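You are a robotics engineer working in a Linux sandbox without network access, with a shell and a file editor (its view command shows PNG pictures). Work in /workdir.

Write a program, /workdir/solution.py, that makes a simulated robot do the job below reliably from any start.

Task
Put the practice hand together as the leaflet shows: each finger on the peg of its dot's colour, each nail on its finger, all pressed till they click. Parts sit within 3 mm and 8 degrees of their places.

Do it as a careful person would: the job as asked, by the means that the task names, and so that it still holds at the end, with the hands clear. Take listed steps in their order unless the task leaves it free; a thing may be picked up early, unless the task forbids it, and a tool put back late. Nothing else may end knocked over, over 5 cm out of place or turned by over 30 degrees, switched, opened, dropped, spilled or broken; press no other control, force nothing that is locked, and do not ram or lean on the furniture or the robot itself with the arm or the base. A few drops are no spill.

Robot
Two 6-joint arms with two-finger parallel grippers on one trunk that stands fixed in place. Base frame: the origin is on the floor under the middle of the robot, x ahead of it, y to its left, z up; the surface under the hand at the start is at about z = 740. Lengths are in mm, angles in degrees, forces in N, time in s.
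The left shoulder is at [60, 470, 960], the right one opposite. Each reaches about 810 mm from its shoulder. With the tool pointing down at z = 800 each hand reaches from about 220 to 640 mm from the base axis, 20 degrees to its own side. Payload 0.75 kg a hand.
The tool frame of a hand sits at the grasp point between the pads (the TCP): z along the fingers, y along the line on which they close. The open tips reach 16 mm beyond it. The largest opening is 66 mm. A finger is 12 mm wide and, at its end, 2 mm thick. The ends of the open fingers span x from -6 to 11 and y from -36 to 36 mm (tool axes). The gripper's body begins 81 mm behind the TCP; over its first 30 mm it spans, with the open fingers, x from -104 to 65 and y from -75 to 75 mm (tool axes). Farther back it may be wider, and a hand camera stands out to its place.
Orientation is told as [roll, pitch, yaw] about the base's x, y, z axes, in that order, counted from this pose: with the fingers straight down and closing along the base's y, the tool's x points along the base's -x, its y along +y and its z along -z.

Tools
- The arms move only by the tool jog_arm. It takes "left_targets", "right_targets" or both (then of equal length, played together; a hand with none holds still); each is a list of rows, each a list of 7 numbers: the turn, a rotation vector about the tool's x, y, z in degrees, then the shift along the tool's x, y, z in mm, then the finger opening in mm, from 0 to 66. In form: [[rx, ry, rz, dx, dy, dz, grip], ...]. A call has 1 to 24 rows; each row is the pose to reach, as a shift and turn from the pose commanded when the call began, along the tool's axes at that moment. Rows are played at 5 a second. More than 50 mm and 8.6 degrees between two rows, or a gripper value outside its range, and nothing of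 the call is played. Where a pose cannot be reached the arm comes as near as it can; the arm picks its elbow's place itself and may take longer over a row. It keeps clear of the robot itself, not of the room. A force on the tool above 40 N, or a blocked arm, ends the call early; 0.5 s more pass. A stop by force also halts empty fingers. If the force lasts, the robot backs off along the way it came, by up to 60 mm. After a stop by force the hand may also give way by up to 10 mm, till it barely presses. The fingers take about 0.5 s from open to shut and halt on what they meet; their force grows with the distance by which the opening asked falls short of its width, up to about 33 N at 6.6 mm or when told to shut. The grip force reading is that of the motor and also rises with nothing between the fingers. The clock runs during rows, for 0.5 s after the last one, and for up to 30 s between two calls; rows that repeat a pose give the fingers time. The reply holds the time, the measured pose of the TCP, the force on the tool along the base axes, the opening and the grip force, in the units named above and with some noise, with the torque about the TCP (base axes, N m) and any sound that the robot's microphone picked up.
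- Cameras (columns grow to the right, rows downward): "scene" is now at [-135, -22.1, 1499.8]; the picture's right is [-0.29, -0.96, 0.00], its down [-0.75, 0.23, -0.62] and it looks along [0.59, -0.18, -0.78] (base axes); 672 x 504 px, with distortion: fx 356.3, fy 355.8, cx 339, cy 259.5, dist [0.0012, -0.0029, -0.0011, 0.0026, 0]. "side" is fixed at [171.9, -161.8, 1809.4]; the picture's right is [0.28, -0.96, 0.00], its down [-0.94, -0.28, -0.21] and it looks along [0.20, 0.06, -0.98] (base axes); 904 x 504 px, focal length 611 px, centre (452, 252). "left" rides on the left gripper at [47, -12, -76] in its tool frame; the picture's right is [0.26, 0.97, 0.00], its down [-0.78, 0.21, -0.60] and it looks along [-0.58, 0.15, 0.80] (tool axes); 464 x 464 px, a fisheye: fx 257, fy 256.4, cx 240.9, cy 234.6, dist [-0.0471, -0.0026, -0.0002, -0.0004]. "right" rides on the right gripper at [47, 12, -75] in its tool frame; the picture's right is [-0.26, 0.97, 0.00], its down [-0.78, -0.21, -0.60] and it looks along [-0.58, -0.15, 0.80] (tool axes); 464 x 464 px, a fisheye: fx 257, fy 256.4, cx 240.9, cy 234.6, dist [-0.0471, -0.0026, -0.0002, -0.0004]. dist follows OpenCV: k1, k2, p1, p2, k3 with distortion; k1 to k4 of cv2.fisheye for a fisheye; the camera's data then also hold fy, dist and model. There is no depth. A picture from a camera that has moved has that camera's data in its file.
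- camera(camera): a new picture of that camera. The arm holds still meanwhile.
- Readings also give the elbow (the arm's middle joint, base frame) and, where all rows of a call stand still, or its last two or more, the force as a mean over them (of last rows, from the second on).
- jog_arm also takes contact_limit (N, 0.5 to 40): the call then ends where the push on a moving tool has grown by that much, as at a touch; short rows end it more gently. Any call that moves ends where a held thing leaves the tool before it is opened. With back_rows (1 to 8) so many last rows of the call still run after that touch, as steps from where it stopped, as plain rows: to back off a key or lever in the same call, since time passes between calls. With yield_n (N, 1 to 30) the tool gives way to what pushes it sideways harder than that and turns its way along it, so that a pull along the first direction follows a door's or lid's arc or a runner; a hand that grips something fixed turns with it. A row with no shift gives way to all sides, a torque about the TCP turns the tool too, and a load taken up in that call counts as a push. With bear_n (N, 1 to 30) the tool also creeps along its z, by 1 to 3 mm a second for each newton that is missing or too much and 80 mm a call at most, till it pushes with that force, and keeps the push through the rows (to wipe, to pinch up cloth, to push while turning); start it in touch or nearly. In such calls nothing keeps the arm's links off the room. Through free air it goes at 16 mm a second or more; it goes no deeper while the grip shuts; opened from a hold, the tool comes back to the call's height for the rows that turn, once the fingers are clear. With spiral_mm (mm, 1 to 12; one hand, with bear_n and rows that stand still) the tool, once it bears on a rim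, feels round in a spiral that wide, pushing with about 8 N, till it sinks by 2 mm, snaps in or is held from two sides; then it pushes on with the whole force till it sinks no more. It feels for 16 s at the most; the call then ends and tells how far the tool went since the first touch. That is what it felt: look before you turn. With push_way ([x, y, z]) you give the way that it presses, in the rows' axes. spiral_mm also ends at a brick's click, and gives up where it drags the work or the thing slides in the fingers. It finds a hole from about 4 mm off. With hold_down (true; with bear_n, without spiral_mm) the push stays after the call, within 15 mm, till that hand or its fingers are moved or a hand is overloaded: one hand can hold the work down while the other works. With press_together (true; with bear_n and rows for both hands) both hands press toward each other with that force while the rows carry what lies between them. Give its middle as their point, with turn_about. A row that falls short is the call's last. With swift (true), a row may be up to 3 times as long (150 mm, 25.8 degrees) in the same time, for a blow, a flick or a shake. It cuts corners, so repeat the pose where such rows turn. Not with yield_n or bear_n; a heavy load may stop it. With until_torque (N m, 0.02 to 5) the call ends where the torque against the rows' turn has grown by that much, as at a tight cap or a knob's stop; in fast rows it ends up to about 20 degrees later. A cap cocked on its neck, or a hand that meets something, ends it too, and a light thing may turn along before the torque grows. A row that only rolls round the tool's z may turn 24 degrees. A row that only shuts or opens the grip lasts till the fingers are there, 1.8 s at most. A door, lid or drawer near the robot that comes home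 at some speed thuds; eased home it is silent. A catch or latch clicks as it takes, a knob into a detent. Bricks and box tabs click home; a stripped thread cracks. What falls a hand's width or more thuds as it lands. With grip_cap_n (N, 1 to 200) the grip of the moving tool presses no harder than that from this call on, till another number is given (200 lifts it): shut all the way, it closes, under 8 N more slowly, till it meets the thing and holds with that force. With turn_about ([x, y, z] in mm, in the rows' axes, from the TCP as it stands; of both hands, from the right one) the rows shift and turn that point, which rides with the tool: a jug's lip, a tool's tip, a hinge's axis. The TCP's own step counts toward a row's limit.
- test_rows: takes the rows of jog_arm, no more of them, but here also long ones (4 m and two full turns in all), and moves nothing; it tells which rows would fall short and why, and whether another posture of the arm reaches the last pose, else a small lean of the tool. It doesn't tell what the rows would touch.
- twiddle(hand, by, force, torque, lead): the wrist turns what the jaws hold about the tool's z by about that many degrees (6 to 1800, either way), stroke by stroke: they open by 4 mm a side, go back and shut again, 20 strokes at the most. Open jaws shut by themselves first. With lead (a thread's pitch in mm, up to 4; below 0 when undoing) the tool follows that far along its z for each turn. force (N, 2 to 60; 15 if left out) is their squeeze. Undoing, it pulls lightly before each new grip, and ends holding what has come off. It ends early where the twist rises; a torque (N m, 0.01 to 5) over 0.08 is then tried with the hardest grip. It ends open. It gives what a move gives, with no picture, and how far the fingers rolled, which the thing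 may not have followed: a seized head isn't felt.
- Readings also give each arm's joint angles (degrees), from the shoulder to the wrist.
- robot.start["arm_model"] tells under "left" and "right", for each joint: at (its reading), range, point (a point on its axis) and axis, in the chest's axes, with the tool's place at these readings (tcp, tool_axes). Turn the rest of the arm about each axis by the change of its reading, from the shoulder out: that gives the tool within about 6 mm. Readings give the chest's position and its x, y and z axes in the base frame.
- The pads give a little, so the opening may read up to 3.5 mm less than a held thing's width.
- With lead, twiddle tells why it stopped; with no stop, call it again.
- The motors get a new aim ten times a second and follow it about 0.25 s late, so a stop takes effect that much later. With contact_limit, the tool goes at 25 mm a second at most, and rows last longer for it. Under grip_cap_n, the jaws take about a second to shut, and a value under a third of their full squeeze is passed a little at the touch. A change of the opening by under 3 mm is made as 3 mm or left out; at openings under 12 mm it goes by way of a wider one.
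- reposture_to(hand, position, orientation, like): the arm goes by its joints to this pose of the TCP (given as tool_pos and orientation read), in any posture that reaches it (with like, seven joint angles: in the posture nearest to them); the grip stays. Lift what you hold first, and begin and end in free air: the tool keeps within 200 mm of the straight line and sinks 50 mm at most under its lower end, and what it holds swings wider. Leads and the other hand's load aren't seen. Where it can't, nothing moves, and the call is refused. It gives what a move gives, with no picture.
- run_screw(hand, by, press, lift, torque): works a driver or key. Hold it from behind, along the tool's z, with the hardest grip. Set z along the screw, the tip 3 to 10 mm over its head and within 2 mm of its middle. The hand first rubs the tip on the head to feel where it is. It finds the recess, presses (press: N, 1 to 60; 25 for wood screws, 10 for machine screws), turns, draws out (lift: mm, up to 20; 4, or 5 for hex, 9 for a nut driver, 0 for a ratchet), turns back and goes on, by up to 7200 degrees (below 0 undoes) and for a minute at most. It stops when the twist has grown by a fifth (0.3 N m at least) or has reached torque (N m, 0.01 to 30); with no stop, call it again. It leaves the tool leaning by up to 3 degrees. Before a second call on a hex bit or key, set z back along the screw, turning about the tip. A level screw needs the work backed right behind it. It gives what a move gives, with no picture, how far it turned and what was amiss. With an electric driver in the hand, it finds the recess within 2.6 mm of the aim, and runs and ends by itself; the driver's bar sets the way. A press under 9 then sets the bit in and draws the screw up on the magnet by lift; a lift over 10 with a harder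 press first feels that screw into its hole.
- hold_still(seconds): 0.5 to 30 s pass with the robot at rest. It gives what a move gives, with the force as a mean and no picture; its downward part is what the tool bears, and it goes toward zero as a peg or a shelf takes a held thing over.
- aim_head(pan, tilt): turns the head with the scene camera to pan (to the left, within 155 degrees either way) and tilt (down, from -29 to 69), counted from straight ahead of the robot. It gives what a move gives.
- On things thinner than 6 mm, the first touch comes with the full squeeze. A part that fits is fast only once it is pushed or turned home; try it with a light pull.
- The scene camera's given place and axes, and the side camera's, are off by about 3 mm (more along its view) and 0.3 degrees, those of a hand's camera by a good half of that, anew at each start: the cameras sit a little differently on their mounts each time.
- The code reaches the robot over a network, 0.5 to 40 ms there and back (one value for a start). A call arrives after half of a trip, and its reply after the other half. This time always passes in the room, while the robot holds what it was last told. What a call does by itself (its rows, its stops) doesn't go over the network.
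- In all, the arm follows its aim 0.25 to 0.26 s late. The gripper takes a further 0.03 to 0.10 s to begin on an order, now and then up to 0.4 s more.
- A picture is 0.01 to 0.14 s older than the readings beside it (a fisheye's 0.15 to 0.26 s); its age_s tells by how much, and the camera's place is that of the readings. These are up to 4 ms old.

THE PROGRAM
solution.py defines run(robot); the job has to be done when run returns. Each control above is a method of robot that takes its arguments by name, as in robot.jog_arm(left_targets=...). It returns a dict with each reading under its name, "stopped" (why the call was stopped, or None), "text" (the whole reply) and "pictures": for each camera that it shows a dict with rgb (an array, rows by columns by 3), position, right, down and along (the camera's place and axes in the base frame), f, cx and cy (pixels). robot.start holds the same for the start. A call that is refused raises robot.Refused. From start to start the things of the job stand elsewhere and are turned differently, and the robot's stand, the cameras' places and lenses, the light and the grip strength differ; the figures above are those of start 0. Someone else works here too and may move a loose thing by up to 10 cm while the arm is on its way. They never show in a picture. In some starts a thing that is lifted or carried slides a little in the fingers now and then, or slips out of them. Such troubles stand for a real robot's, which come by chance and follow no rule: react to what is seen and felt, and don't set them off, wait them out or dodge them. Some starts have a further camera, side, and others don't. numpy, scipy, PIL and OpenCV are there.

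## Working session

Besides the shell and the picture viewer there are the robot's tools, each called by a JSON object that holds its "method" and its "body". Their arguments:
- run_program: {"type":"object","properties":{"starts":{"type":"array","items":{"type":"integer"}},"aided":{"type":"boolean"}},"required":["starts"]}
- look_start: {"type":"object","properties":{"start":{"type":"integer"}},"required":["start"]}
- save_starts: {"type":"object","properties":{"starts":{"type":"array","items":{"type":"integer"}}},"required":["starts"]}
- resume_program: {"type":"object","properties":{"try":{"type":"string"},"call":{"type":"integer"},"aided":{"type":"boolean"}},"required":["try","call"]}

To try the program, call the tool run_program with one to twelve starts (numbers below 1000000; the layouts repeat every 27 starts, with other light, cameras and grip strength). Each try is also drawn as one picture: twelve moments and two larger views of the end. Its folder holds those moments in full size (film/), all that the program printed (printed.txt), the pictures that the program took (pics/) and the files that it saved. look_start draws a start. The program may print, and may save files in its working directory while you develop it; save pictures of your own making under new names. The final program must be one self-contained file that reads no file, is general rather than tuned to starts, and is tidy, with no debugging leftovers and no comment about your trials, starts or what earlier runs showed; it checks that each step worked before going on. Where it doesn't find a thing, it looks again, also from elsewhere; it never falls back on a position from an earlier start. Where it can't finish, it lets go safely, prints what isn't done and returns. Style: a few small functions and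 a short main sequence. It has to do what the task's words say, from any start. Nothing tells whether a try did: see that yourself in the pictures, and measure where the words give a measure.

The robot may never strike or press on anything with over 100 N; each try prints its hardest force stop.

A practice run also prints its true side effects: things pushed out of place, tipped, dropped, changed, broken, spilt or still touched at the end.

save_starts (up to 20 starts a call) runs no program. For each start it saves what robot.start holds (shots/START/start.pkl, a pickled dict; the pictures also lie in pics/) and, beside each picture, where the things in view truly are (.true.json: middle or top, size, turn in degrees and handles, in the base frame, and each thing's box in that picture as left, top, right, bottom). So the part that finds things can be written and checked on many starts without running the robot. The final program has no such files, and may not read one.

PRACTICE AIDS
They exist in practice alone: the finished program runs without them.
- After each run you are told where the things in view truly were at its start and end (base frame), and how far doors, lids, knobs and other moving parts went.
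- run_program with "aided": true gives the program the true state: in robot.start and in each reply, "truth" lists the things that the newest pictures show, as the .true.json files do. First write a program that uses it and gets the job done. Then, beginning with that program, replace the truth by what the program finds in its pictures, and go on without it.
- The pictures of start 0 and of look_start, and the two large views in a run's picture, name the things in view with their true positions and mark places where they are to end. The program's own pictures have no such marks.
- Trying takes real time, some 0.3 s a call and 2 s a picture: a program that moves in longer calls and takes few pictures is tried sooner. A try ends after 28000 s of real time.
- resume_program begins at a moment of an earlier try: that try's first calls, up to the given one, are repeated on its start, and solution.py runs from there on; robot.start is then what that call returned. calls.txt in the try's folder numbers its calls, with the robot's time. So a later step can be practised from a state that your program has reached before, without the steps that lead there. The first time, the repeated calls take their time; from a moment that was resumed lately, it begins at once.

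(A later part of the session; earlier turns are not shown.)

```bash
cd /workdir && wc -l a_geo.py b_see.py c_arm.py d_find.py e_bench.py f_look.py g_take.py h_job.py dev.py z7.py && cat a_geo.py b_see.py
```

```text
  277 a_geo.py
  177 b_see.py
  213 c_arm.py
   93 d_find.py
  153 e_bench.py
  129 f_look.py
  170 g_take.py
  184 h_job.py
  130 dev.py
   36 z7.py
 1562 total
"""Put the practice hand together: five fingers on their pegs, then five nails.

Poses are 4 x 4 matrices, lengths mm, angles degrees. Things are found by
fitting their outlines to the hand cameras' pictures.
"""
import collections
import contextlib
import functools
import itertools

import cv2
import numpy as np
from numpy.linalg import inv, norm
from scipy.optimize import least_squares
from scipy.spatial.transform import Rotation

TABLE = 740.0
PLATE = 14.0
PAD_X, TIP_Z = 3.3, 16.3
UP, DOWN = np.array([0, 0, 1.0]), np.diag([-1.0, 1.0, -1.0, 1.0])


class Trouble(Exception):
    """A step did not work."""


class Slip(Trouble):
    def __init__(self, where):
        super().__init__("it slipped out of the jaws")
        self.where = where


# ---------------------------------------------------------------- geometry

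def twist(x=0, y=0, z=0, rx=0, ry=0, rz=0):
    pose = np.eye(4)
    pose[:3, :3] = cv2.Rodrigues(np.radians([rx, ry, rz]))[0]
    pose[:3, 3] = x, y, z
    return pose


def untwist(pose):
    return np.r_[pose[:3, 3], Rotation.from_matrix(pose[:3, :3]).as_rotvec(degrees=True)]


def place(pose, points):
    """Points carried by a pose, or by each of a stack of poses."""
    origin = pose[:3, 3] if pose.ndim == 2 else pose[:, None, :3, 3]
    return np.asarray(points, float) @ pose[..., :3, :3].swapaxes(-1, -2) + origin


def frame(axes, origin):
    pose = np.eye(4)
    u, _, v = np.linalg.svd(np.array(axes, float).T)
    pose[:3, :3], pose[:3, 3] = u @ v, origin
    return pose


def level(pose):
    return twist(*pose[:3, 3], rz=heading(pose))


def unit(v):
    return v / np.maximum(norm(v, axis=-1, keepdims=True), 1e-12)


def heading(pose):
    return np.degrees(np.arctan2(pose[1, 0], pose[0, 0]))


def tilt(pose):
    return np.degrees(np.arccos(np.clip(pose[2, 2], -1, 1)))


def bank(pose):
    return np.degrees(np.arctan2(pose[2, 1], pose[2, 2]))


def wrap(angle):
    return (angle + 180) % 360 - 180


def first(row):
    return row[0]


# ------------------------------------------------------------------ shapes

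GREY, SKIN = np.ones(3) / 3, np.array([1, 0, -1.0])

# each of red, green and blue over their mean
COLOURS = {"white": (1.03, 1, .97), "yellow": (1.55, 1.22, .22), "green": (.62, 1.53, .85), "blue": (.5, .85, 1.65),
           "orange": (1.85, .82, .33), "pink": (1.36, .72, .91), "red": (1.93, .47, .59), "teal": (.33, 1.3, 1.36),
           "purple": (1, .6, 1.4), "skin": (1.3, .95, .74), "shade": (1.51, .92, .57)}
# length, half widths (root, nail bed, tip), seat on the plate (x, y, turn), peg colour, dot colour, its contrast
FINGERS = {
    "thumb": (63.0, (10.37, 9.46, 9.08), (31.0, 54.85, -58.4), GREY, "white", (-.7, 0, 1)),
    "index": (76.8, (9.07, 8.16, 7.67), (-16.33, 24.3, -20.2), (.5, .5, -1), "yellow", (0, .7, -1)),
    "middle": (88.7, (9.11, 8.22, 7.69), (-21.18, 1.7, -3.8), (-.7, 1, -.3), "green", (-1, .6, 0)),
    "ring": (81.9, (8.84, 8.0, 7.47), (-19.42, -21.4, 11.9), (-1, 0, 1), "blue", (-1, 0, .7)),
    "little": (66.8, (7.94, 7.25, 6.57), (-11.57, -43.05, 28.1), (1, -.4, -.6), "orange", (.7, -.6, -.6)),
}
# its finger, half width, contrast
NAILS = {
    "white": ("middle", 8.0, (-1, .8, 2)),
    "pink": ("index", 8.0, (.4, -1.4, 1)),
    "red": ("thumb", 9.27, (1, -.7, -.5)),
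    "teal": ("little", 6.76, (-1, .5, .5)),
    "purple": ("ring", 7.56, (.2, -1.3, 1.1)),
}
ROOT_TO_PEG, TIP_TO_SLOT, BED, TAB = 14.45, 12.1, 11.57, 6.3
DOT, NAIL_TOP = (-10.6, 0, 17.0), (-6, 0, 4)


class Piece:
    """A convex body, or a flat mark that faces one way.

    Its edge is sought where `colour` falls off; it hides pieces of no higher layer.
    """

    def __init__(self, corners, colour=None, layer=1.0, face=(0, 0, 0)):
        self.corners = np.vstack(corners).astype(float)
        self.colour = None if colour is None else np.array(colour, np.float32)
        self.layer, self.face = layer, np.array(face)

    def moved(self, pose, lift=0):
        return Piece([place(pose, self.corners)], self.colour, self.layer + lift, pose[:3, :3] @ self.face)

    def shows_to(self, eye):
        return not self.face.any() or unit(eye - self.corners[0]) @ self.face > .25


def at_height(outline, z):
    return np.c_[outline, np.full(len(outline), z)]


def across(x, section):
    return np.c_[np.zeros(len(section)) + x, section]


def oblong(a, b, z, radius=0):
    t = np.linspace(0, np.pi / 2, 6 if radius else 1)
    corner = np.c_[a - radius + radius * np.cos(t), b - radius + radius * np.sin(t)]
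    return at_height(np.vstack([corner * s for s in itertools.product((1, -1), repeat=2)]), z)


def oval(a, b, power=2):
    t = np.arange(32) * np.pi / 16
    circle = np.c_[np.cos(t), np.sin(t)]
    return np.sign(circle) * np.abs(circle) ** (2 / power) * (a, b)


def seat_on_base(name):
    if name in NAILS:
        return seat_on_base(NAILS[name][0]) @ seat_on_finger(name)
    x, y, turn = FINGERS[name][2]
    return twist(x, y, .9, rz=turn)


def seat_on_finger(name):
    return twist(TIP_TO_SLOT - FINGERS[NAILS[name][0]][0] - .45, 0, BED + .2)


def base_shape():
    """Origin: the middle of the plate's top; x towards the wrist."""
    palm = []
    for x, y, z, a, b, skew, bow in [
            (-19.2, -6.5, 7.8, 39.1, 5.1, 1.1, 9.8), (-9.8, -8.7, 8.0, 42.1, 13.5, 2.5, 2.6),
            (-7.8, -8.9, 8.1, 42.4, 17.2, 2.6, 3.6), (16.0, -8.2, 8.9, 44.7, 19.7, -1.0, -2.1),
            (40.4, -8.1, 10.1, 43.8, 21.1, 0.0, -4.9), (67.1, -6.7, 12.0, 39.5, 21.2, -1.5, -2.5),
            (91.1, -4.1, 14.1, 28.1, 20.4, 1.0, -0.3)]:
        u, v = oval(1, b, 3.36).T
        palm.append(np.c_[x - skew * u + bow * u * u, y + a * u, np.maximum(z + v, 0)])
    wrist = oval(29.0, 19.2, 2.62) + (-4.2, 17.5)
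    stump = [place(twist(x, y, z, rz=turn), across(0, oval(a, b, 3.53))) for x, y, z, a, b, turn in
             [(32.9, 53.5, 8.8, 10.5, 8.3, -58), (52.7, 19.3, 13.8, 21.9, 11.2, -46.3)]]
    pegs = [Piece([oblong(10.43, 2.42, -.9), oblong(10.43, 2.42, 7)], FINGERS[name][3])
            .moved(seat_on_base(name) @ twist(-ROOT_TO_PEG)) for name in FINGERS]
    return moved([Piece([oblong(125, 125, 0, 17.8), oblong(125, 125, -12, 17.8)], -GREY, 0),
                  Piece(palm, SKIN), Piece(stump, SKIN), Piece([across(75, wrist), across(116, wrist)], SKIN),
                  Piece([across(116, wrist * 1.04), across(124, wrist * 1.04)])], np.diag([.991] * 3 + [1])) + pegs


def finger_shape(name):
    """Origin: under the root; the tip lies towards -x."""
    length, (root, bed, tip), *_, dot = FINGERS[name]
    t = np.linspace(-np.pi / 2, np.pi / 2, 13)

    def ring(x, a, height, inset=0):
        return across(x, oval(a - inset, height / 2 - inset, 3.36) + (0, height / 2))

    def plan(k, z):
        end = np.c_[-length + tip * (.954 - (k - .046) * np.cos(t)), tip * k * np.sin(t)]
        return at_height(np.vstack([end, [(22 - length, bed * k), (22 - length, -bed * k)]]), z)

    return [Piece([ring(0, root, 17.68, 1.2), ring(-1.5, root, 17.68), ring(19.5 - length, bed, 15.1)], SKIN),
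            Piece([plan(.6, 0), plan(.9, 1.5), plan(1, 5), plan(1, BED - 1.44), plan(.915, BED)], SKIN),
            Piece([at_height(oval(4.07, 4.07), 0) + DOT], dot, 1.5, UP),
            Piece([oblong(3.62, 1.73, BED) + (TIP_TO_SLOT - length, 0, 0)], -GREY, 1.5, UP),
            Piece([oblong(10.6, 2.6, 0) - (ROOT_TO_PEG, 0, 0)], -GREY, 1.5, -UP)]


def nail_shape(name):
    """Origin: on the underside at the tab; x towards the finger's root."""
    _, half, colour = NAILS[name]
    shell = []
    for x, w, h in [(-19.2, .145, 2.19), (-18.4, .352, 3.35), (-16.1, .627, 4.19), (-11.6, .889, 4.17),
                    (-5.7, .997, 4.07), (.35, 1, 3.95), (5.35, .888, 3.48), (7.3, .676, 3.23), (8.1, .455, 1.96)]:
        shell += [across(x, oval(w * half, h - 1.54, 1.86)[:17] + (0, 1.54)), [(x, w * half, 0), (x, -w * half, 0)]]
    return [Piece(shell, colour)]


def jaw_shape(width, colour=None):
    """Both jaws, in the tool frame."""
    jaw = np.array([(-1.8, 0, 16.3), (8.4, .1, 16.3), (0, 2, 16.3), (8, 2.6, 16.3), (16.7, 10.3, -19),
                    (17.8, 23.8, -32.8), (-26.9, 7.1, -52.6), (1.4, 50.6, -60.7), (29.2, 23.1, -48.9),
                    (16.3, 44.6, -49.3), (-12.4, 8.4, -76.9), (1.6, 30.7, -77.1), (16.1, 38.4, -64.5),
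                    (15.9, 10.4, -33.1)]) + (0, width / 2, 0)
    return [Piece([part * (1, side, 1)], colour, 9) for side in (1, -1) for part in (jaw[:8], jaw[6:])]


@functools.lru_cache(99)
def gripper_points(opening):
    """Points all over the outside of the gripper and the wrist, in the tool frame."""
    jaws = [piece.corners for piece in jaw_shape(opening)[::2]]
    edges = [np.vstack(jaw[:4, None] + share * (jaw[4:] - jaw[:4, None])) for jaw in jaws for share in (.08, .17, .3, .6)]
    corners = np.array([(-104, 0), (-104, 45), (-40, 75), (40, 75), (65, 45), (65, 0)])
    body = np.vstack([*np.linspace(corners[:-1], corners[1:], 5, endpoint=False), corners[-1:]])
    half = np.vstack([at_height(body, -81), at_height(corners, -150), [(60, 24, -63)]])
    return np.vstack([*jaws, *edges, half, half * (1, -1, 1), at_height(oval(50, 50)[::4], -220)])


def moved(shape, pose, lift=0):
    return [piece.moved(pose, lift) for piece in shape]


def corners_of(shape):
    return np.vstack([piece.corners for piece in shape])


def loose_shape(name):
    """A part off its seat; a nail then shows its tab."""
    if name in FINGERS:
        return SHAPES[name]
    return SHAPES[name] + [Piece([oblong(3.5, 1.6, 0), oblong(3.5, 1.6, -TAB)], NAILS[name][2])]


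def lying(name, roll=0, pitch=0):
    """A part's pose over the middle of the spot that it lies on."""
    pose, corners = twist(ry=pitch) @ twist(rx=roll), corners_of(SHAPES[name])
    middle = place(pose, (corners.min(0) + corners.max(0)) / 2)
    return twist(*-middle[:2], -place(pose, corners_of(loose_shape(name)))[:, 2].min()) @ pose


def rests(name):
    """The ways that a part can come to lie; it can be fitted from the first."""
    if name in FINGERS:
        return [lying(name, roll) for roll in (0, 45, -45, 90, -90, 180)]
    lean = np.degrees(np.arctan2(TAB, NAILS[name][1] - 1.6))
    return [lying(name, *way) for way in ((0, -22), (lean, -6), (-lean, -6), (90, 0), (-90, 0), (180, 0))]


def holder_shape(rack):
    """The strip with its posts and the nails that are on them. Origin: on the middle post."""
    shape = [Piece([oblong(23.7, 104.6, -18.8)], GREY, 0), Piece([oblong(3, 110, -19) - (24, 0, 0)], None, 0)]
    for name, post in zip(rack, POSTS):
        top = nail_shape(name) if name else [Piece([oblong(3.6, 1.7, 0)], -GREY)]
        shape += moved([Piece([oblong(6, 4, -19), oblong(6, 4, 0)], None, .5)] + top, post)
    return shape


BASE = base_shape()
SHAPES = {**{name: finger_shape(name) for name in FINGERS}, **{name: nail_shape(name) for name in NAILS}}
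SEATS = {name: seat_on_base(name) for name in SHAPES}
POSTS = [twist(y=y) for y in range(-80, 81, 40)]


# ------------------------------------------------------------------ seeing

def rim(points):
    """The points of a convex body that make up its outline, in order."""
    rays = unit(points)
    axis = unit(rays.mean(0))
    for _ in range(20):
        widest = rays[(rays @ axis).argmin()]
        if widest @ axis > .1:
            break
        axis = unit(axis + .2 * widest)
    side = unit(np.cross(axis, (.3, .5, .1)))
    flat = points @ np.array([side, np.cross(axis, side)]).T / np.maximum(points @ axis, 1e-3)[:, None]
    return points[cv2.convexHull(flat.astype(np.float32), returnPoints=False)[:, 0]]


def cone(outline):
    """Inward normals of the planes through the camera and an outline's sides."""
    normals = unit(np.cross(outline, np.roll(outline, -1, 0)))
    return normals * np.sign((normals @ outline.mean(0)).sum())


class View:
    """A picture, the pose of its camera, and what is known to stand in its way."""

    def __init__(self, picture):
        self.pose = frame([picture[k] for k in ("right", "down", "along")], picture["position"])
        self.focal = np.array([picture["f"], picture.get("fy", picture["f"])])
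        self.centre = np.array([picture["cx"], picture["cy"]])
        self.dist = np.array(picture.get("dist", np.zeros(5)), float)
        self.fisheye = picture.get("model") == "fisheye"
        self.hiding = []
        image = picture["rgb"].astype(np.float32)
        image *= 135 / max(30, np.percentile(image[::4, ::4].mean(2), 88))
        some = image[::4, ::4].reshape(-1, 3)
        light = some.mean(1)
        grey = some[(light > 45) & (light < 220) & (np.ptp(some, axis=1) < .25 * light)]
        self.image = image / np.median(grey / grey.mean(1, keepdims=True), 0) if len(grey) > 50 else image

    def project(self, points):
        """Pixels of points given in the camera's frame."""
        k = self.dist
        if self.fisheye:
            r = norm(points[..., :2], axis=-1, keepdims=True) + 1e-12
            t = np.arctan2(r, points[..., 2:])
            flat = points[..., :2] / r * t * np.polyval([*k[3::-1], 1], t * t)
        else:
            flat = points[..., :2] / points[..., 2:]
            r = (flat * flat).sum(-1, keepdims=True)
            flat = flat * (np.polyval([k[4], k[1], k[0], 1], r) + 2 * flat @ k[[3, 2], None]) + r * k[[3, 2]]
        return flat * self.focal + self.centre

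    def pixels(self, points):
        return self.project(place(inv(self.pose), points))

    def look_up(self, pixels, image=None):
        image = self.image if image is None else image
        return cv2.remap(image, pixels.astype(np.float32), None, cv2.INTER_LINEAR)

    def colours(self, point):
        """How far the colour at a point is from each of those that are known."""
        rgb = np.median(self.look_up(self.pixels(point + at_height(oval(1.5, 1.5), 0))[None])[0], 0) + 1
        return {name: norm(rgb / rgb.mean() - colour) for name, colour in COLOURS.items()}

    def covers(self, shape, points, margin=0):
        """Which of these points lie within a shape's outline."""
        camera, covered = inv(self.pose), np.zeros(len(points), bool)
        for piece in moved(shape, camera):
            covered |= (place(camera, points) @ cone(rim(piece.corners)).T).min(1) > -margin
        return covered

    def shows(self, colour, point):
        """Whether a point is in plain view and has this colour."""
        distances = self.colours(point)
        return not self.covers(self.hiding, [point])[0] and min(distances, key=distances.get) == colour

    def in_sight(self, points, pixels):
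        size = self.image.shape[1::-1]
        ahead = unit(points)[..., 2] > (.5 if self.fisheye else .1)
        return ahead & (pixels > 4).all(-1) & (pixels < np.subtract(size, 5)).all(-1)

    def outline(self, shape, pose, gap=3.0):
        """Unhidden points on a shape's outline: own coordinates, pixels, outward normals, colours."""
        camera, eye = inv(self.pose), place(inv(pose), self.pose[:3, 3])
        shape = [piece for piece in shape if piece.shows_to(eye)]
        pieces = moved(shape, camera @ pose) + moved(self.hiding, camera)
        rims = [rim(piece.corners) for piece in pieces]
        cones = [cone(corners) for corners in rims]
        found = [(np.zeros((0, 3)), np.zeros((0, 2)), np.zeros((0, 2)), np.zeros((0, 3)))]
        for k, piece in enumerate(shape):
            if piece.colour is None:
                continue
            a, b = rims[k], np.roll(rims[k], -1, 0)
            arcs = np.arccos(np.clip((unit(a) * unit(b)).sum(1), -1, 1))
            ends = np.cumsum(arcs)
            count = max(8, int(ends[-1] * self.focal[0] / gap))
            along = (np.arange(count) + .5) * ends[-1] / count
            side = np.searchsorted(ends, along)
            left = ends[side] - along
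            near_a = np.sin(left) / norm(a[side], axis=1)
            near_b = np.sin(arcs[side] - left) / norm(b[side], axis=1)
            points = a[side] + (near_b / (near_a + near_b))[:, None] * (b - a)[side]
            rays, inward = unit(points), cones[k][side]
            pixels = self.project(points)
            normals = unit(self.project(rays + 1e-3 * np.cross(inward, rays)) - pixels)[:, ::-1] * (1, -1)
            normals *= np.sign(((self.project(rays - 1e-3 * inward) - pixels) * normals).sum(1))[:, None]
            seen = self.in_sight(points, pixels)
            for m, other in enumerate(pieces):
                if m != k and other.layer >= piece.layer:
                    seen &= (rays @ cones[m].T).min(1) < -(4 if other.layer > 8 else 2) / self.focal[0]
            found.append((place(inv(camera @ pose), points[seen]), pixels[seen], normals[seen],
                          np.tile(piece.colour, (seen.sum(), 1))))
        return [np.vstack(column) for column in zip(*found)]

    def edges(self, pixels, normals, colours, reach):
        """How far out along each normal the nearest clear edge lies, and whether there is one."""
        steps = np.arange(-reach - 1, reach + 1.01, .5)
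        line = pixels[:, None] + steps[:, None] * normals[:, None]
        sideways = normals[:, None, ::-1] * (-1, 1)
        value = (sum(self.look_up(line + k * sideways) for k in (-1, 0, 1)) * colours[:, None]).sum(2) / 3
        fall, steps = (value[:, :-4] + value[:, 1:-3] - value[:, 3:-1] - value[:, 4:]) / 3, steps[2:-2]
        rows = np.arange(len(fall))
        best = np.clip((fall * np.exp(-.5 * (steps / reach) ** 2)).argmax(1), 1, len(steps) - 2)
        for _ in range(2):
            best = np.clip(best + fall[rows[:, None], best[:, None] + (-1, 0, 1)].argmax(1) - 1, 1, len(steps) - 2)
        before, peak, after = (fall[rows, best + k] for k in (-1, 0, 1))
        finer = np.clip(.5 * (before - after) / np.minimum(before - 2 * peak + after, -1e-6), -1, 1)
        return steps[best] + .5 * finer, (peak >= np.maximum(before, after)) & (peak > 5)

    def fit(self, shape, guess, doubt, reaches=(6, 4, 3, 2, 2)):
        """The pose that lays a shape's outline on the picture, and the share of the outline that agrees."""
        pose, camera, firmness = guess, inv(self.pose), np.diag(1 / np.square(doubt))
        nudges = [twist(*row) for row in np.eye(6) * .01]
        for reach in reaches:
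            points, pixels, normals, colours = self.outline(shape, pose)
            if len(points) < 12:
                return guess, 0.0
            offsets, clear = self.edges(pixels, normals, colours, reach)

            def misses(trial):
                return (((self.project(place(camera @ trial, points)) - pixels) * normals).sum(1) - offsets)[clear]

            for round_ in range(4):
                miss = misses(pose)
                slope = np.array([misses(pose @ nudge) - miss for nudge in nudges]) / .01
                weighted = slope / (1 + (miss / max(.4, reach / (3 + 2 * round_))) ** 2)
                pull = weighted @ miss + firmness @ untwist(inv(guess) @ pose)
                pose = pose @ twist(*-np.linalg.solve(weighted @ slope.T + firmness, pull))
        return pose, (np.abs(misses(pose)) < 1).sum() / len(points)

    def agreement(self, shape, pose):
        """For each point of a shape's outline, how closely it lies on an edge."""
        _, pixels, normals, colours = self.outline(shape, pose, 1.5)
        if len(pixels) < 24:
            return np.zeros(1)
        offsets, clear = self.edges(pixels, normals, colours, 2)
        return np.exp(-(offsets / .45) ** 2) * clear

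    def search(self, shape, guess, span, turns=(0,), step=1.5):
        """The best of a grid of level poses round a guess."""
        grid = np.arange(-span, span + .1, step)
        shifts = at_height(np.array(list(itertools.product(grid, grid))), 0)
        soft = cv2.GaussianBlur(self.image, (0, 0), 1.5)
        middle = corners_of(shape).mean(0)
        best = (-np.inf, guess)
        for turn in turns:
            pose = guess @ twist(*middle, rz=turn) @ twist(*-middle)
            points, _, normals, colours = self.outline(shape, pose, 7)
            if len(points):
                pixels = self.pixels(place(pose, points + shifts[:, None]))
                fall = self.look_up(pixels - 2.5 * normals, soft) - self.look_up(pixels + 2.5 * normals, soft)
                score = np.clip((fall * colours).sum(2), -10, 25).sum(1) / (len(points) + 10)
                if score.max() > best[0]:
                    best = score.max(), pose @ twist(*shifts[score.argmax()])
        return best[1]
```

```bash
cd /workdir && cat c_arm.py d_find.py e_bench.py
```

```text
# ------------------------------------------------------------------ moving

class Link:
    """The robot's controls. It counts the parts heard to click in, less those heard to come loose."""

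    def __init__(self, robot):
        self.robot, self.start, self.clicks = robot, robot.start, 0

    def call(self, control, **arguments):
        try:
            reply = getattr(self.robot, control)(**arguments)
        except self.robot.Refused as refusal:
            raise Trouble("refused: %s" % refusal)
        sounds = " ".join(line for line in reply["text"].splitlines() if line.startswith("heard"))
        self.clicks += sounds.count("snap") - sounds.count("pop")
        return reply

    def picture(self, camera):
        return View(self.call("camera", camera=camera)["pictures"][camera])


class Arm:
    """One arm: its kinematics, the errors of its joint readings and the slack of its joints."""

    JOINTS = [0, 1, 3, 4, 5, 6]
    STIFFNESS = np.array([260, 260, 315, 85, 85, 85]) * 1000 * np.radians(1) ** 2

    def __init__(self, link, name):
        self.link, self.name = link, name
        start, model = link.start, link.start["arm_model"][name]
        chest = frame(start["chest axes"], start["chest position"])
        self.zero = np.array(model["at"])[self.JOINTS]
        self.limits = np.array(model["range"])[self.JOINTS].T
        self.points = place(chest, model["point"])[self.JOINTS]
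        self.axes = unit(np.array(model["axis"])[self.JOINTS] @ chest[:3, :3].T)
        self.home = chest @ frame(model["tool_axes"], model["tcp"])
        self.shoulder = self.points[1]
        self.read(start)
        self.aim, self.grip = self.q, 66.0
        self.mount = inv(self.forward(self.q)) @ View(start["pictures"][name]).pose
        self.offset, self.trim, self.slack = np.zeros(6), np.zeros(6), np.array([.13, .1, .03, .13, .2, .13])
        self.hold, self.calibrated = None, False
        self.relax()

    def forward(self, q, slopes=False):
        pose, points, axes = np.eye(4), [], []
        for point, axis, angle in zip(self.points, self.axes, q - self.zero):
            points.append(place(pose, point))
            axes.append(pose[:3, :3] @ axis)
            turn = twist(*point, *axis * angle)
            turn[:3, 3] = place(turn, -point)
            pose = pose @ turn
        pose = pose @ self.home
        if slopes:
            return pose, np.c_[np.radians(np.cross(axes, pose[:3, 3] - points)), axes].T
        return pose

    def solve(self, goal, q=None):
        """Joint angles for a pose; without a first guess, those of the elbow-up posture."""
        if q is None:
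            wrist = place(goal, (0, 0, -200)) - self.shoulder
            bearing = np.degrees(np.arctan2(wrist[1], wrist[0])) * self.axes[0, 2]
            q = np.array([bearing, 20, 80, 0, 80, wrap(bearing - heading(goal @ DOWN) * self.axes[0, 2])])
        scale = np.array([1, 1, 1, 3.5, 3.5, 3.5])
        for _ in range(40):
            pose, slope = self.forward(q, True)
            error = np.r_[goal[:3, 3] - pose[:3, 3], untwist(goal @ inv(pose))[3:]] * scale
            if norm(error) < 1e-3:
                break
            slope = slope * scale[:, None]
            step = np.linalg.solve(slope.T @ slope + 1e-3 * np.eye(6), slope.T @ error)
            q = q + step * min(1, 20 / np.abs(step).max())
        return q

    def read(self, reply):
        self.reply = reply
        pose = twist(*reply[self.name + "_tool_pos"])
        pose[:3, :3] = Rotation.from_euler("xyz", reply[self.name + "_orientation"], degrees=True).as_matrix()
        self.q = self.solve(pose @ DOWN, np.array(reply[self.name + "_joint angles"])[self.JOINTS])
        self.width = reply[self.name + "_gripper_width"]
        self.force = np.array(reply[self.name + "_force"])

    @property
    def pose(self):
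        return self.forward(self.q + self.offset)

    def play(self, aims, rest=1):
        """Send the motors through these joint angles, the tool going straight from one to the next."""
        path, last = [], self.aim
        for aim in aims:
            a, b = self.forward(last)[:3, 3], self.forward(aim)[:3, 3]
            turn = max(norm(self.forward(q, True)[1][3:] @ (aim - last)) for q in np.linspace(last, aim, 3))
            count = int(max(norm(b - a) / 46, turn / 8)) + 1
            for share in np.arange(1, count + 1) / count:
                path.append(self.forward(last + (aim - last) * share))
                path[-1][:3, 3] = a + (b - a) * share
            last = aim
        path += path[-1:] * rest
        for first in range(0, len(path), 24):
            poses, origin = path[first:first + 24], inv(self.forward(self.aim))
            if not self.jog([np.roll(untwist(origin @ pose), 3) for pose in poses]):
                return False
            self.aim = self.solve(poses[-1], self.q)
        return True

    def jog(self, rows, **options):
        """Play rows; whether they ran to their end."""
        targets = [[*map(float, row), float(self.grip)] for row in rows]
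        self.read(self.link.call("jog_arm", **{self.name + "_targets": targets}, **options))
        if self.reply["stopped"]:
            self.aim = self.q
        if self.hold is not None and self.width < 3:
            self.hold = None
            raise Slip(self.pose[:2, 3])
        return not self.reply["stopped"]

    def stretch(self, pose):
        return norm(pose[..., :3, 3] - 200 * pose[..., :3, 2] - self.shoulder, axis=-1)

    def reaches(self, pose, stretch=585):
        """Whether a pose lies comfortably inside the arm's range."""
        if not 200 < self.stretch(pose) < stretch:
            return False
        q = self.solve(pose)
        return (norm(untwist(inv(pose) @ self.forward(q))) < .1 and q[4] > 20 and abs(q[3]) < 70
                and (np.abs(q - self.limits) > (5, 3, 5, 10, 10, 15)).all() and (q == q.clip(*self.limits)).all())

    def drawn_in(self, pose):
        """A pose, brought nearer to the shoulder if it is out of reach."""
        out = place(pose, (0, 0, -200)) - self.shoulder
        excess = max(0, norm(out[:2]) - np.sqrt(585 ** 2 - out[2] ** 2))
        return twist(*-unit(out[:2]) * excess) @ pose

    def joints_for(self, goal):
        near = norm(untwist(inv(self.pose) @ goal)[3:]) < 20 and norm(self.pose[:3, 3] - goal[:3, 3]) < 100
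        q = self.solve(goal, self.q + self.offset if near else None)
        if norm(untwist(inv(goal) @ self.forward(q))) > .1 or q[2] < 8:
            raise Trouble("a pose is out of reach")
        return q - self.offset

    def bearing(self, q, force):
        """The turn of each motor's aim that adds an upward force at the tool."""
        return self.forward(q, True)[1][2] * force / self.STIFFNESS

    def lead(self, q, way=0):
        """How far the motors have to aim beyond the joints to bear the arm, and to move each joint a given way."""
        sag = self.bearing(q, 10.6) * (1, 1, 1, .3, .3, .3)
        return sag + self.trim + way * (self.slack + .62 * np.abs(sag))

    def move(self, goal, pace=99.0, last=1.0, via=(), touching=False):
        """Go straight to a pose, taking up the joints' slack first; pace and last step in degrees a row."""
        stations = [self.q] + [self.joints_for(pose) for pose in via]
        start, q = stations[-1], self.joints_for(goal)
        way = np.clip((q - start) / .1, -1, 1)
        aims = [station + self.lead(station) for station in stations[1:] for _ in range(2)]
        aims += list(np.linspace(aims[-1] if via else self.aim, start + self.lead(start, way), 4 if pace < 2 else 2)[1:])
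        total = left = np.abs(q - start).max() + 1e-6
        while left > 0:
            left = max(0, left - min(pace, max(last, .45 * left)))
            station = q - (q - start) * left / total
            aims.append(station + self.lead(station, way))
        if not self.play(aims):
            raise Trouble("the %s arm met something" % self.name)
        short = np.clip(q - self.q, -.5, .5) * (np.abs(q - start) > .1) * (last < 1 and not touching)
        self.trim = np.clip(self.trim + .2 * short, -1, 1)
        self.slack = np.clip(self.slack + .15 * way * short, -.2, .5)

    def creep(self, goal, within=.5):
        """Move slowly, again and again, till the jaws' tips are where they should be; how far off they stay."""
        for left in range(7, -1, -1):
            miss = norm((place(self.pose, (0, 0, TIP_Z)) - place(goal, (0, 0, TIP_Z))) * (1, 1, .6))
            if not left or miss < within * (1 + (left < 4)) and norm(untwist(inv(goal) @ self.pose)[3:]) < 1:
                return miss
            self.move(goal, .6, .12)

    def press(self, forces):
        """Push straight down, harder and harder, till something clicks."""
        start, clicks = self.aim, self.link.clicks
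        for force in forces:
            steady = self.play([start + self.bearing(self.q, less - force) for less in (3, 0)], 2)
            if self.link.clicks > clicks or not steady:
                break
        self.play([self.q + self.lead(self.q)])

    def feel(self):
        """Bear down lightly and feel round for a hole."""
        if self.jog(np.zeros((3, 6)), bear_n=7, spiral_mm=3):
            self.relax()

    def relax(self):
        """Aim the motors at where the arm is."""
        aim = self.q + self.lead(self.q)
        pose = self.forward(aim) @ DOWN
        turn = Rotation.from_matrix(pose[:3, :3]).as_euler("xyz", degrees=True)
        self.read(self.link.call("reposture_to", hand=self.name, position=pose[:3, 3].tolist(),
                                 orientation=turn.tolist(), like=list(self.reply[self.name + "_joint angles"])))
        self.aim = aim

    def rise(self, height):
        self.move(twist(z=height) @ self.pose, .6, .2, touching=True)

    def open(self, width):
        self.grip = width
        if not self.jog(np.zeros((4, 6))):
            raise Trouble("the jaws met something")

    def look(self):
        view = self.link.picture(self.name)
        view.pose = self.pose @ self.mount
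        view.hiding = moved(jaw_shape(self.width), self.pose)
        return view


# ----------------------------------------------------------------- finding

STEP = 2.0
GRID = np.stack(np.meshgrid(np.arange(120, 860, STEP), np.arange(-900, 480, STEP), indexing="ij"), -1)


def cells(points):
    index = np.rint((points[..., :2] - GRID[0, 0]) / STEP).astype(int).clip(0, np.subtract(GRID.shape[:2], 1))
    return index[..., 0], index[..., 1]


def relief(shape):
    """The height of a shape's top, all over the table."""
    heights = np.full(GRID.shape[:2], TABLE, np.float32)
    for z, k in sorted((z, k) for k, piece in enumerate(shape) for z in np.unique(piece.corners[:, 2].round())):
        upper = shape[k].corners[shape[k].corners[:, 2] > z - 2.5]
        cv2.fillConvexPoly(heights, cv2.convexHull(np.column_stack(cells(upper)[::-1]).astype(np.int32)), max(z, TABLE))
    return heights


def grown(heights, margin):
    return cv2.dilate(heights, cv2.getStructuringElement(cv2.MORPH_ELLIPSE, (2 * round(margin / STEP) + 1,) * 2))


def clearance(heights, points):
    """How far some points stay above a relief; there is no room at the platform that the robot stands on."""
    at_platform = (points[..., 0] < 190) & (np.abs(points[..., 2] - 807) < 45)
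    return np.where(at_platform, -99, points[..., 2] - heights[cells(points)]).min(-1)


def flatten(view, heights):
    """A picture laid out on the grid."""
    points = place(inv(view.pose), np.dstack([GRID, heights]))
    pixels = view.project(points)
    return view.look_up(pixels) * view.in_sight(points, pixels)[..., None]


def coloured_like(name, flat):
    """Where a flat picture has a part's colour."""
    (red, green, blue), light = flat.transpose(2, 0, 1), flat.mean(2)
    if name in FINGERS:
        return (red - blue > .22 * light + 6) & (green > blue)
    distances = {other: norm(flat / (light[..., None] + 1) - colour, axis=2) for other, colour in COLOURS.items()}
    nearest = distances[name] <= np.min(list(distances.values()), 0)
    if name == "white":
        return nearest & (light > 1.15 * cv2.medianBlur(light.clip(0, 255).astype(np.uint8), 25).clip(90))
    return nearest & (light > 20)


def oblongs(mask, length, width):
    """The places where a mask holds an oblong of this size, the clearest first."""
    square = at_height(np.array(list(itertools.product(np.arange(-30, 31) * STEP, repeat=2))), 0)
    scores = []
    for turn in range(0, 180, 6):
        out = (np.abs(place(twist(rz=-turn), square)[:, :2]) - (length / 2, width / 2)).max(1).reshape(61, 61)
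        inner, ring = out < 0, (out > 2) & (out < 8)
        scores.append(cv2.filter2D(mask.astype(np.float32), -1, inner / inner.sum() - ring / ring.sum()))
    best, found = np.max(scores, 0), []
    for i, j in sorted(np.argwhere((best == grown(best, 10)) & (best > .25)), key=lambda cell: -best[tuple(cell)]):
        spot = twist(*GRID[i, j], rz=6 * np.argmax([score[i, j] for score in scores]))
        if not any((np.abs((inv(other) @ spot)[:2, 3]) < (length * .6, width * .7)).all() for other in found):
            found.append(spot)
    return found


def rectangle(light, depth, width):
    """Where a map best steps up into a rectangle on all four sides: the step, and the pose."""
    best = (-np.inf, None)
    a, b = round(depth / STEP / 2), round(width / STEP / 2)
    for turn in range(-60, 61, 3):
        warp = cv2.getRotationMatrix2D(np.array(light.shape[::-1]) / 2, -turn, 1) + [[0, 0, 0], [0, 0, 150]]
        turned = cv2.warpAffine(light, warp, (light.shape[1], light.shape[0] + 300), borderMode=cv2.BORDER_REPLICATE)
        bands = (cv2.blur(turned, (2 * b - 5, 3)), a, 0), (cv2.blur(turned, (3, 2 * a - 5)), b, 1)
        steps = np.min([np.roll(band, side * (half - 3), axis) - np.roll(band, side * (half + 3), axis)
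                        for band, half, axis in bands for side in (1, -1)], 0)
        _, step, _, cell = cv2.minMaxLoc(steps)
        if step > best[0]:
            cell = cv2.invertAffineTransform(warp) @ (*cell, 1)
            best = step, twist(*GRID[0, 0] + cell[::-1] * STEP, TABLE, rz=turn)
    return best


def leaflet_foot(light):
    """The middle of the standing leaflet's front edge; x points behind it."""
    mask = cv2.morphologyEx(((light > 1.3) & (GRID[..., 0] > 450)).astype(np.uint8), cv2.MORPH_CLOSE, np.ones((3, 3)))
    for border in sorted(cv2.findContours(mask, cv2.RETR_EXTERNAL, cv2.CHAIN_APPROX_NONE)[0], key=cv2.contourArea)[::-1]:
        patch = GRID[border[:, 0, 1], border[:, 0, 0]]
        left, right = (patch[(patch @ (-1.5, side)).argmax()] for side in (1, -1))
        if 350 < norm(left - right) < 480:
            return twist(*(left + right) / 2, TABLE, rz=np.degrees(np.arctan2(*(left - right) * (-1, 1))))
    return None


# --------------------------------------------------------------- the bench

CRUISE = TABLE + 85


class Bench:
    """The two arms, and what is known of the things on the table."""

    def __init__(self, robot):
        self.link = Link(robot)
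        self.right, self.left = Arm(self.link, "right"), Arm(self.link, "left")
        self.base = self.holder = self.rack = self.leaflet = self.overview = None
        self.loose, self.last_seen, self.mounted = [], {}, {}
        self.attempt, self.random = 0, np.random.default_rng(0)
        for arm in (self.right, self.left):
            view = arm.look()
            view.hiding = []
            tool, share = view.fit(jaw_shape(arm.width, -GREY), arm.pose, (2, 2, 2, .1, .1, .1), (14, 10, 6, 3, 2))
            if share > .5:
                arm.mount = inv(tool) @ view.pose

    def chance(self):
        """A little noise for choices, so that one that has failed is not made again and again."""
        return self.random.uniform(0, .4 * self.attempt)

    def survey(self):
        """Find everything roughly with the head's camera, the arms out of its way."""
        self.park(self.left)
        self.park(self.right)
        for pan, tilt in ((-15, 52), (-30, 46), (0, 58), (-22, 54)):
            self.link.call("aim_head", pan=pan, tilt=tilt)
            view = self.link.picture("scene")
            flat = flatten(view, relief([]) + 9)
            flat /= np.median(flat[60:240, 200:550].mean(2))
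            self.leaflet = leaflet_foot(flat.mean(2))
            flat[(self.depth_behind_leaflet(GRID) > 0) | (GRID[..., 0] < 180)] = 1
            plate = rectangle(-np.clip(flat.mean(2), .4, .9), 250, 250)[1]
            base, share = view.fit(self.hand(), plate @ twist(z=PLATE), (6, 6, .1, .1, .1, 3), (3, 2, 2))
            flat[grown(relief(moved(BASE, base)), 4) > TABLE] = 1
            contrast, strip = rectangle(np.clip(2 * flat.max(2) - flat.min(2), .6, 1.6), 52, 210)
            if share > .6 and contrast > .12:
                self.base, self.holder, self.overview = level(base), strip @ twist(z=29), view
                self.loose = self.spots_like("ring", view)
                return
        raise Trouble("the hand's base or the nail holder is not to be seen")

    def depth_behind_leaflet(self, points):
        if self.leaflet is None:
            return np.full(points.shape[:-1], -np.inf)
        local = (points[..., :2] - self.leaflet[:2, 3]) @ self.leaflet[:2, :2]
        return np.where(np.abs(local[..., 1]) < 300 + local[..., 0].clip(0), local[..., 0], -np.inf)

    def hand(self):
        """The shape of the base with the parts that are on it by now."""
        return BASE + [piece for name, pose in self.mounted.items()
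                       for piece in moved(SHAPES[name], pose, 1 + (name in NAILS))]

    def seat(self, name):
        """Where a part belongs; a nail's place follows its finger, which has some play on its peg."""
        if name in FINGERS:
            return self.base @ SEATS[name]
        finger = NAILS[name][0]
        return self.base @ self.mounted.get(finger, SEATS[finger]) @ seat_on_finger(name)

    def nail_holder(self, rack):
        return holder_shape([None if name in self.mounted or name in self.last_seen else name for name in rack])

    def standing(self):
        return moved(self.hand(), level(self.base)) + moved(self.nail_holder(self.rack or NAILS), self.holder)

    def room(self, but=(np.inf, np.inf)):
        """The relief of all that is on the table, but for the finger that lies at a given point."""
        fingers = [Piece([place(spot, oblong(47, 12, 19, 8))]) for spot in self.loose if norm(spot[:2, 3] - but) > 22]
        leaflet = TABLE + np.clip(2.75 * (self.depth_behind_leaflet(GRID) + 15), 0, 290)
        return np.maximum(relief(self.standing() + fingers), leaflet)

    def spots_like(self, name, view):
        """Where a picture shows something of a part's colour and size, the clearest first."""
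        floor = cv2.medianBlur(relief(self.standing()), 5)
        heights = floor + (9 if name in FINGERS else 4)
        mask = coloured_like(name, flatten(view, heights)) & (self.depth_behind_leaflet(GRID) < 0)
        if name in FINGERS:
            mask[mask] = ~view.covers(self.standing()[1:], np.dstack([GRID, heights])[mask], 6)
        spots = oblongs(mask, *np.ptp(corners_of(SHAPES[name]), axis=0)[:2])
        return [twist(z=floor[cells(spot[:2, 3])]) @ spot for spot in spots]

    def aloft(self, arm, pose):
        """A pose near this one where the hand has room to turn, whatever it holds."""
        pose = twist(z=max(0, CRUISE - pose[2, 3])) @ pose
        if pose[2, 3] < 900:
            pose[0, 3] = max(pose[0, 3], 262)
        depth = self.depth_behind_leaflet(pose[:3, 3])
        if depth > -80:
            pose[:3, 3] -= self.leaflet[:3, 0] * (depth + 80)
        return arm.drawn_in(pose)

    def travel(self, arm, goal):
        ends = [(pose, self.aloft(arm, pose)) for pose in (arm.pose, goal)]
        arm.move(goal, last=2, via=[above for pose, above in ends if norm(above - pose) > 3])

    def park(self, arm):
        spot = twist(230, arm.shoulder[1] * 1.55, 1040) @ DOWN
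        if norm(arm.pose[:3, 3] - spot[:3, 3]) > 40:
            self.travel(arm, spot)

    def use(self, arm):
        """Get an arm ready for work, the other one out of its way."""
        self.park(self.left if arm is self.right else self.right)
        if not arm.calibrated:
            self.calibrate(arm)
        return arm

    def lookout(self, arm, target, height=120, swing=0, back=80):
        """A pose in reach from which the hand camera sees a point on the table."""
        spot = target[:2] - twist(rz=swing)[:2, :2] @ unit(target[:2] - arm.shoulder[:2]) * back
        spot = self.aloft(arm, twist(*spot, TABLE + height) @ DOWN)[:3, 3]
        return twist(*spot, rz=np.degrees(np.arctan2(*(target[:2] - spot[:2])[::-1]))) @ DOWN

    def look_at(self, spot, *stance):
        arm = self.use(self.right if norm(spot - self.right.shoulder[:2]) < 680 else self.left)
        arm.grip = 66
        self.travel(arm, self.lookout(arm, spot, *stance))
        return arm.look()

    def calibrate(self, arm):
        """Find the errors of an arm's joint readings by looking at the base from several sides."""
        seen, prior = [], np.r_[np.zeros(6), self.base[:2, 3], heading(self.base)]

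        def base_of(x):
            return twist(*x[6:8], TABLE + PLATE, rz=x[8])

        def misfit(x):
            misses = [untwist(inv(base_of(x)) @ arm.forward(q + x[:6]) @ arm.mount @ base) for q, base in seen]
            return np.r_[(x - prior) / (1, 1, 1, 4, 4, 4, 4, 4, 1), np.ravel(misses / np.repeat([.5, .15], 3))]

        x = prior
        for height, swing, lean in ((130, -25, twist()), (90, 15, twist(rz=15)), (90, -80, twist(rz=-15)),
                                    (90, -25, twist(ry=12))):
            self.travel(arm, arm.drawn_in(self.lookout(arm, self.base[:3, 3], height, swing, 65) @ lean))
            view = arm.look()
            guess = view.search(self.hand(), base_of(x), 12 if seen else 39, (-8, -4, 0, 4, 8), 3)
            found, share = view.fit(self.hand(), guess, (10, 10, 10, 4, 4, 6), (14, 10, 8, 5, 3, 2, 2))
            if share < .65:
                raise Trouble("the base is not where it was")
            seen.append((arm.q, inv(view.pose) @ found))
            best = least_squares(misfit, x, loss="soft_l1")
            x = best.x
            arm.offset = x[:6]
        if np.abs(best.fun[9:]).max() > 8:
            raise Trouble("the views of the base do not agree")
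        arm.calibrated, self.base = True, base_of(x)
```

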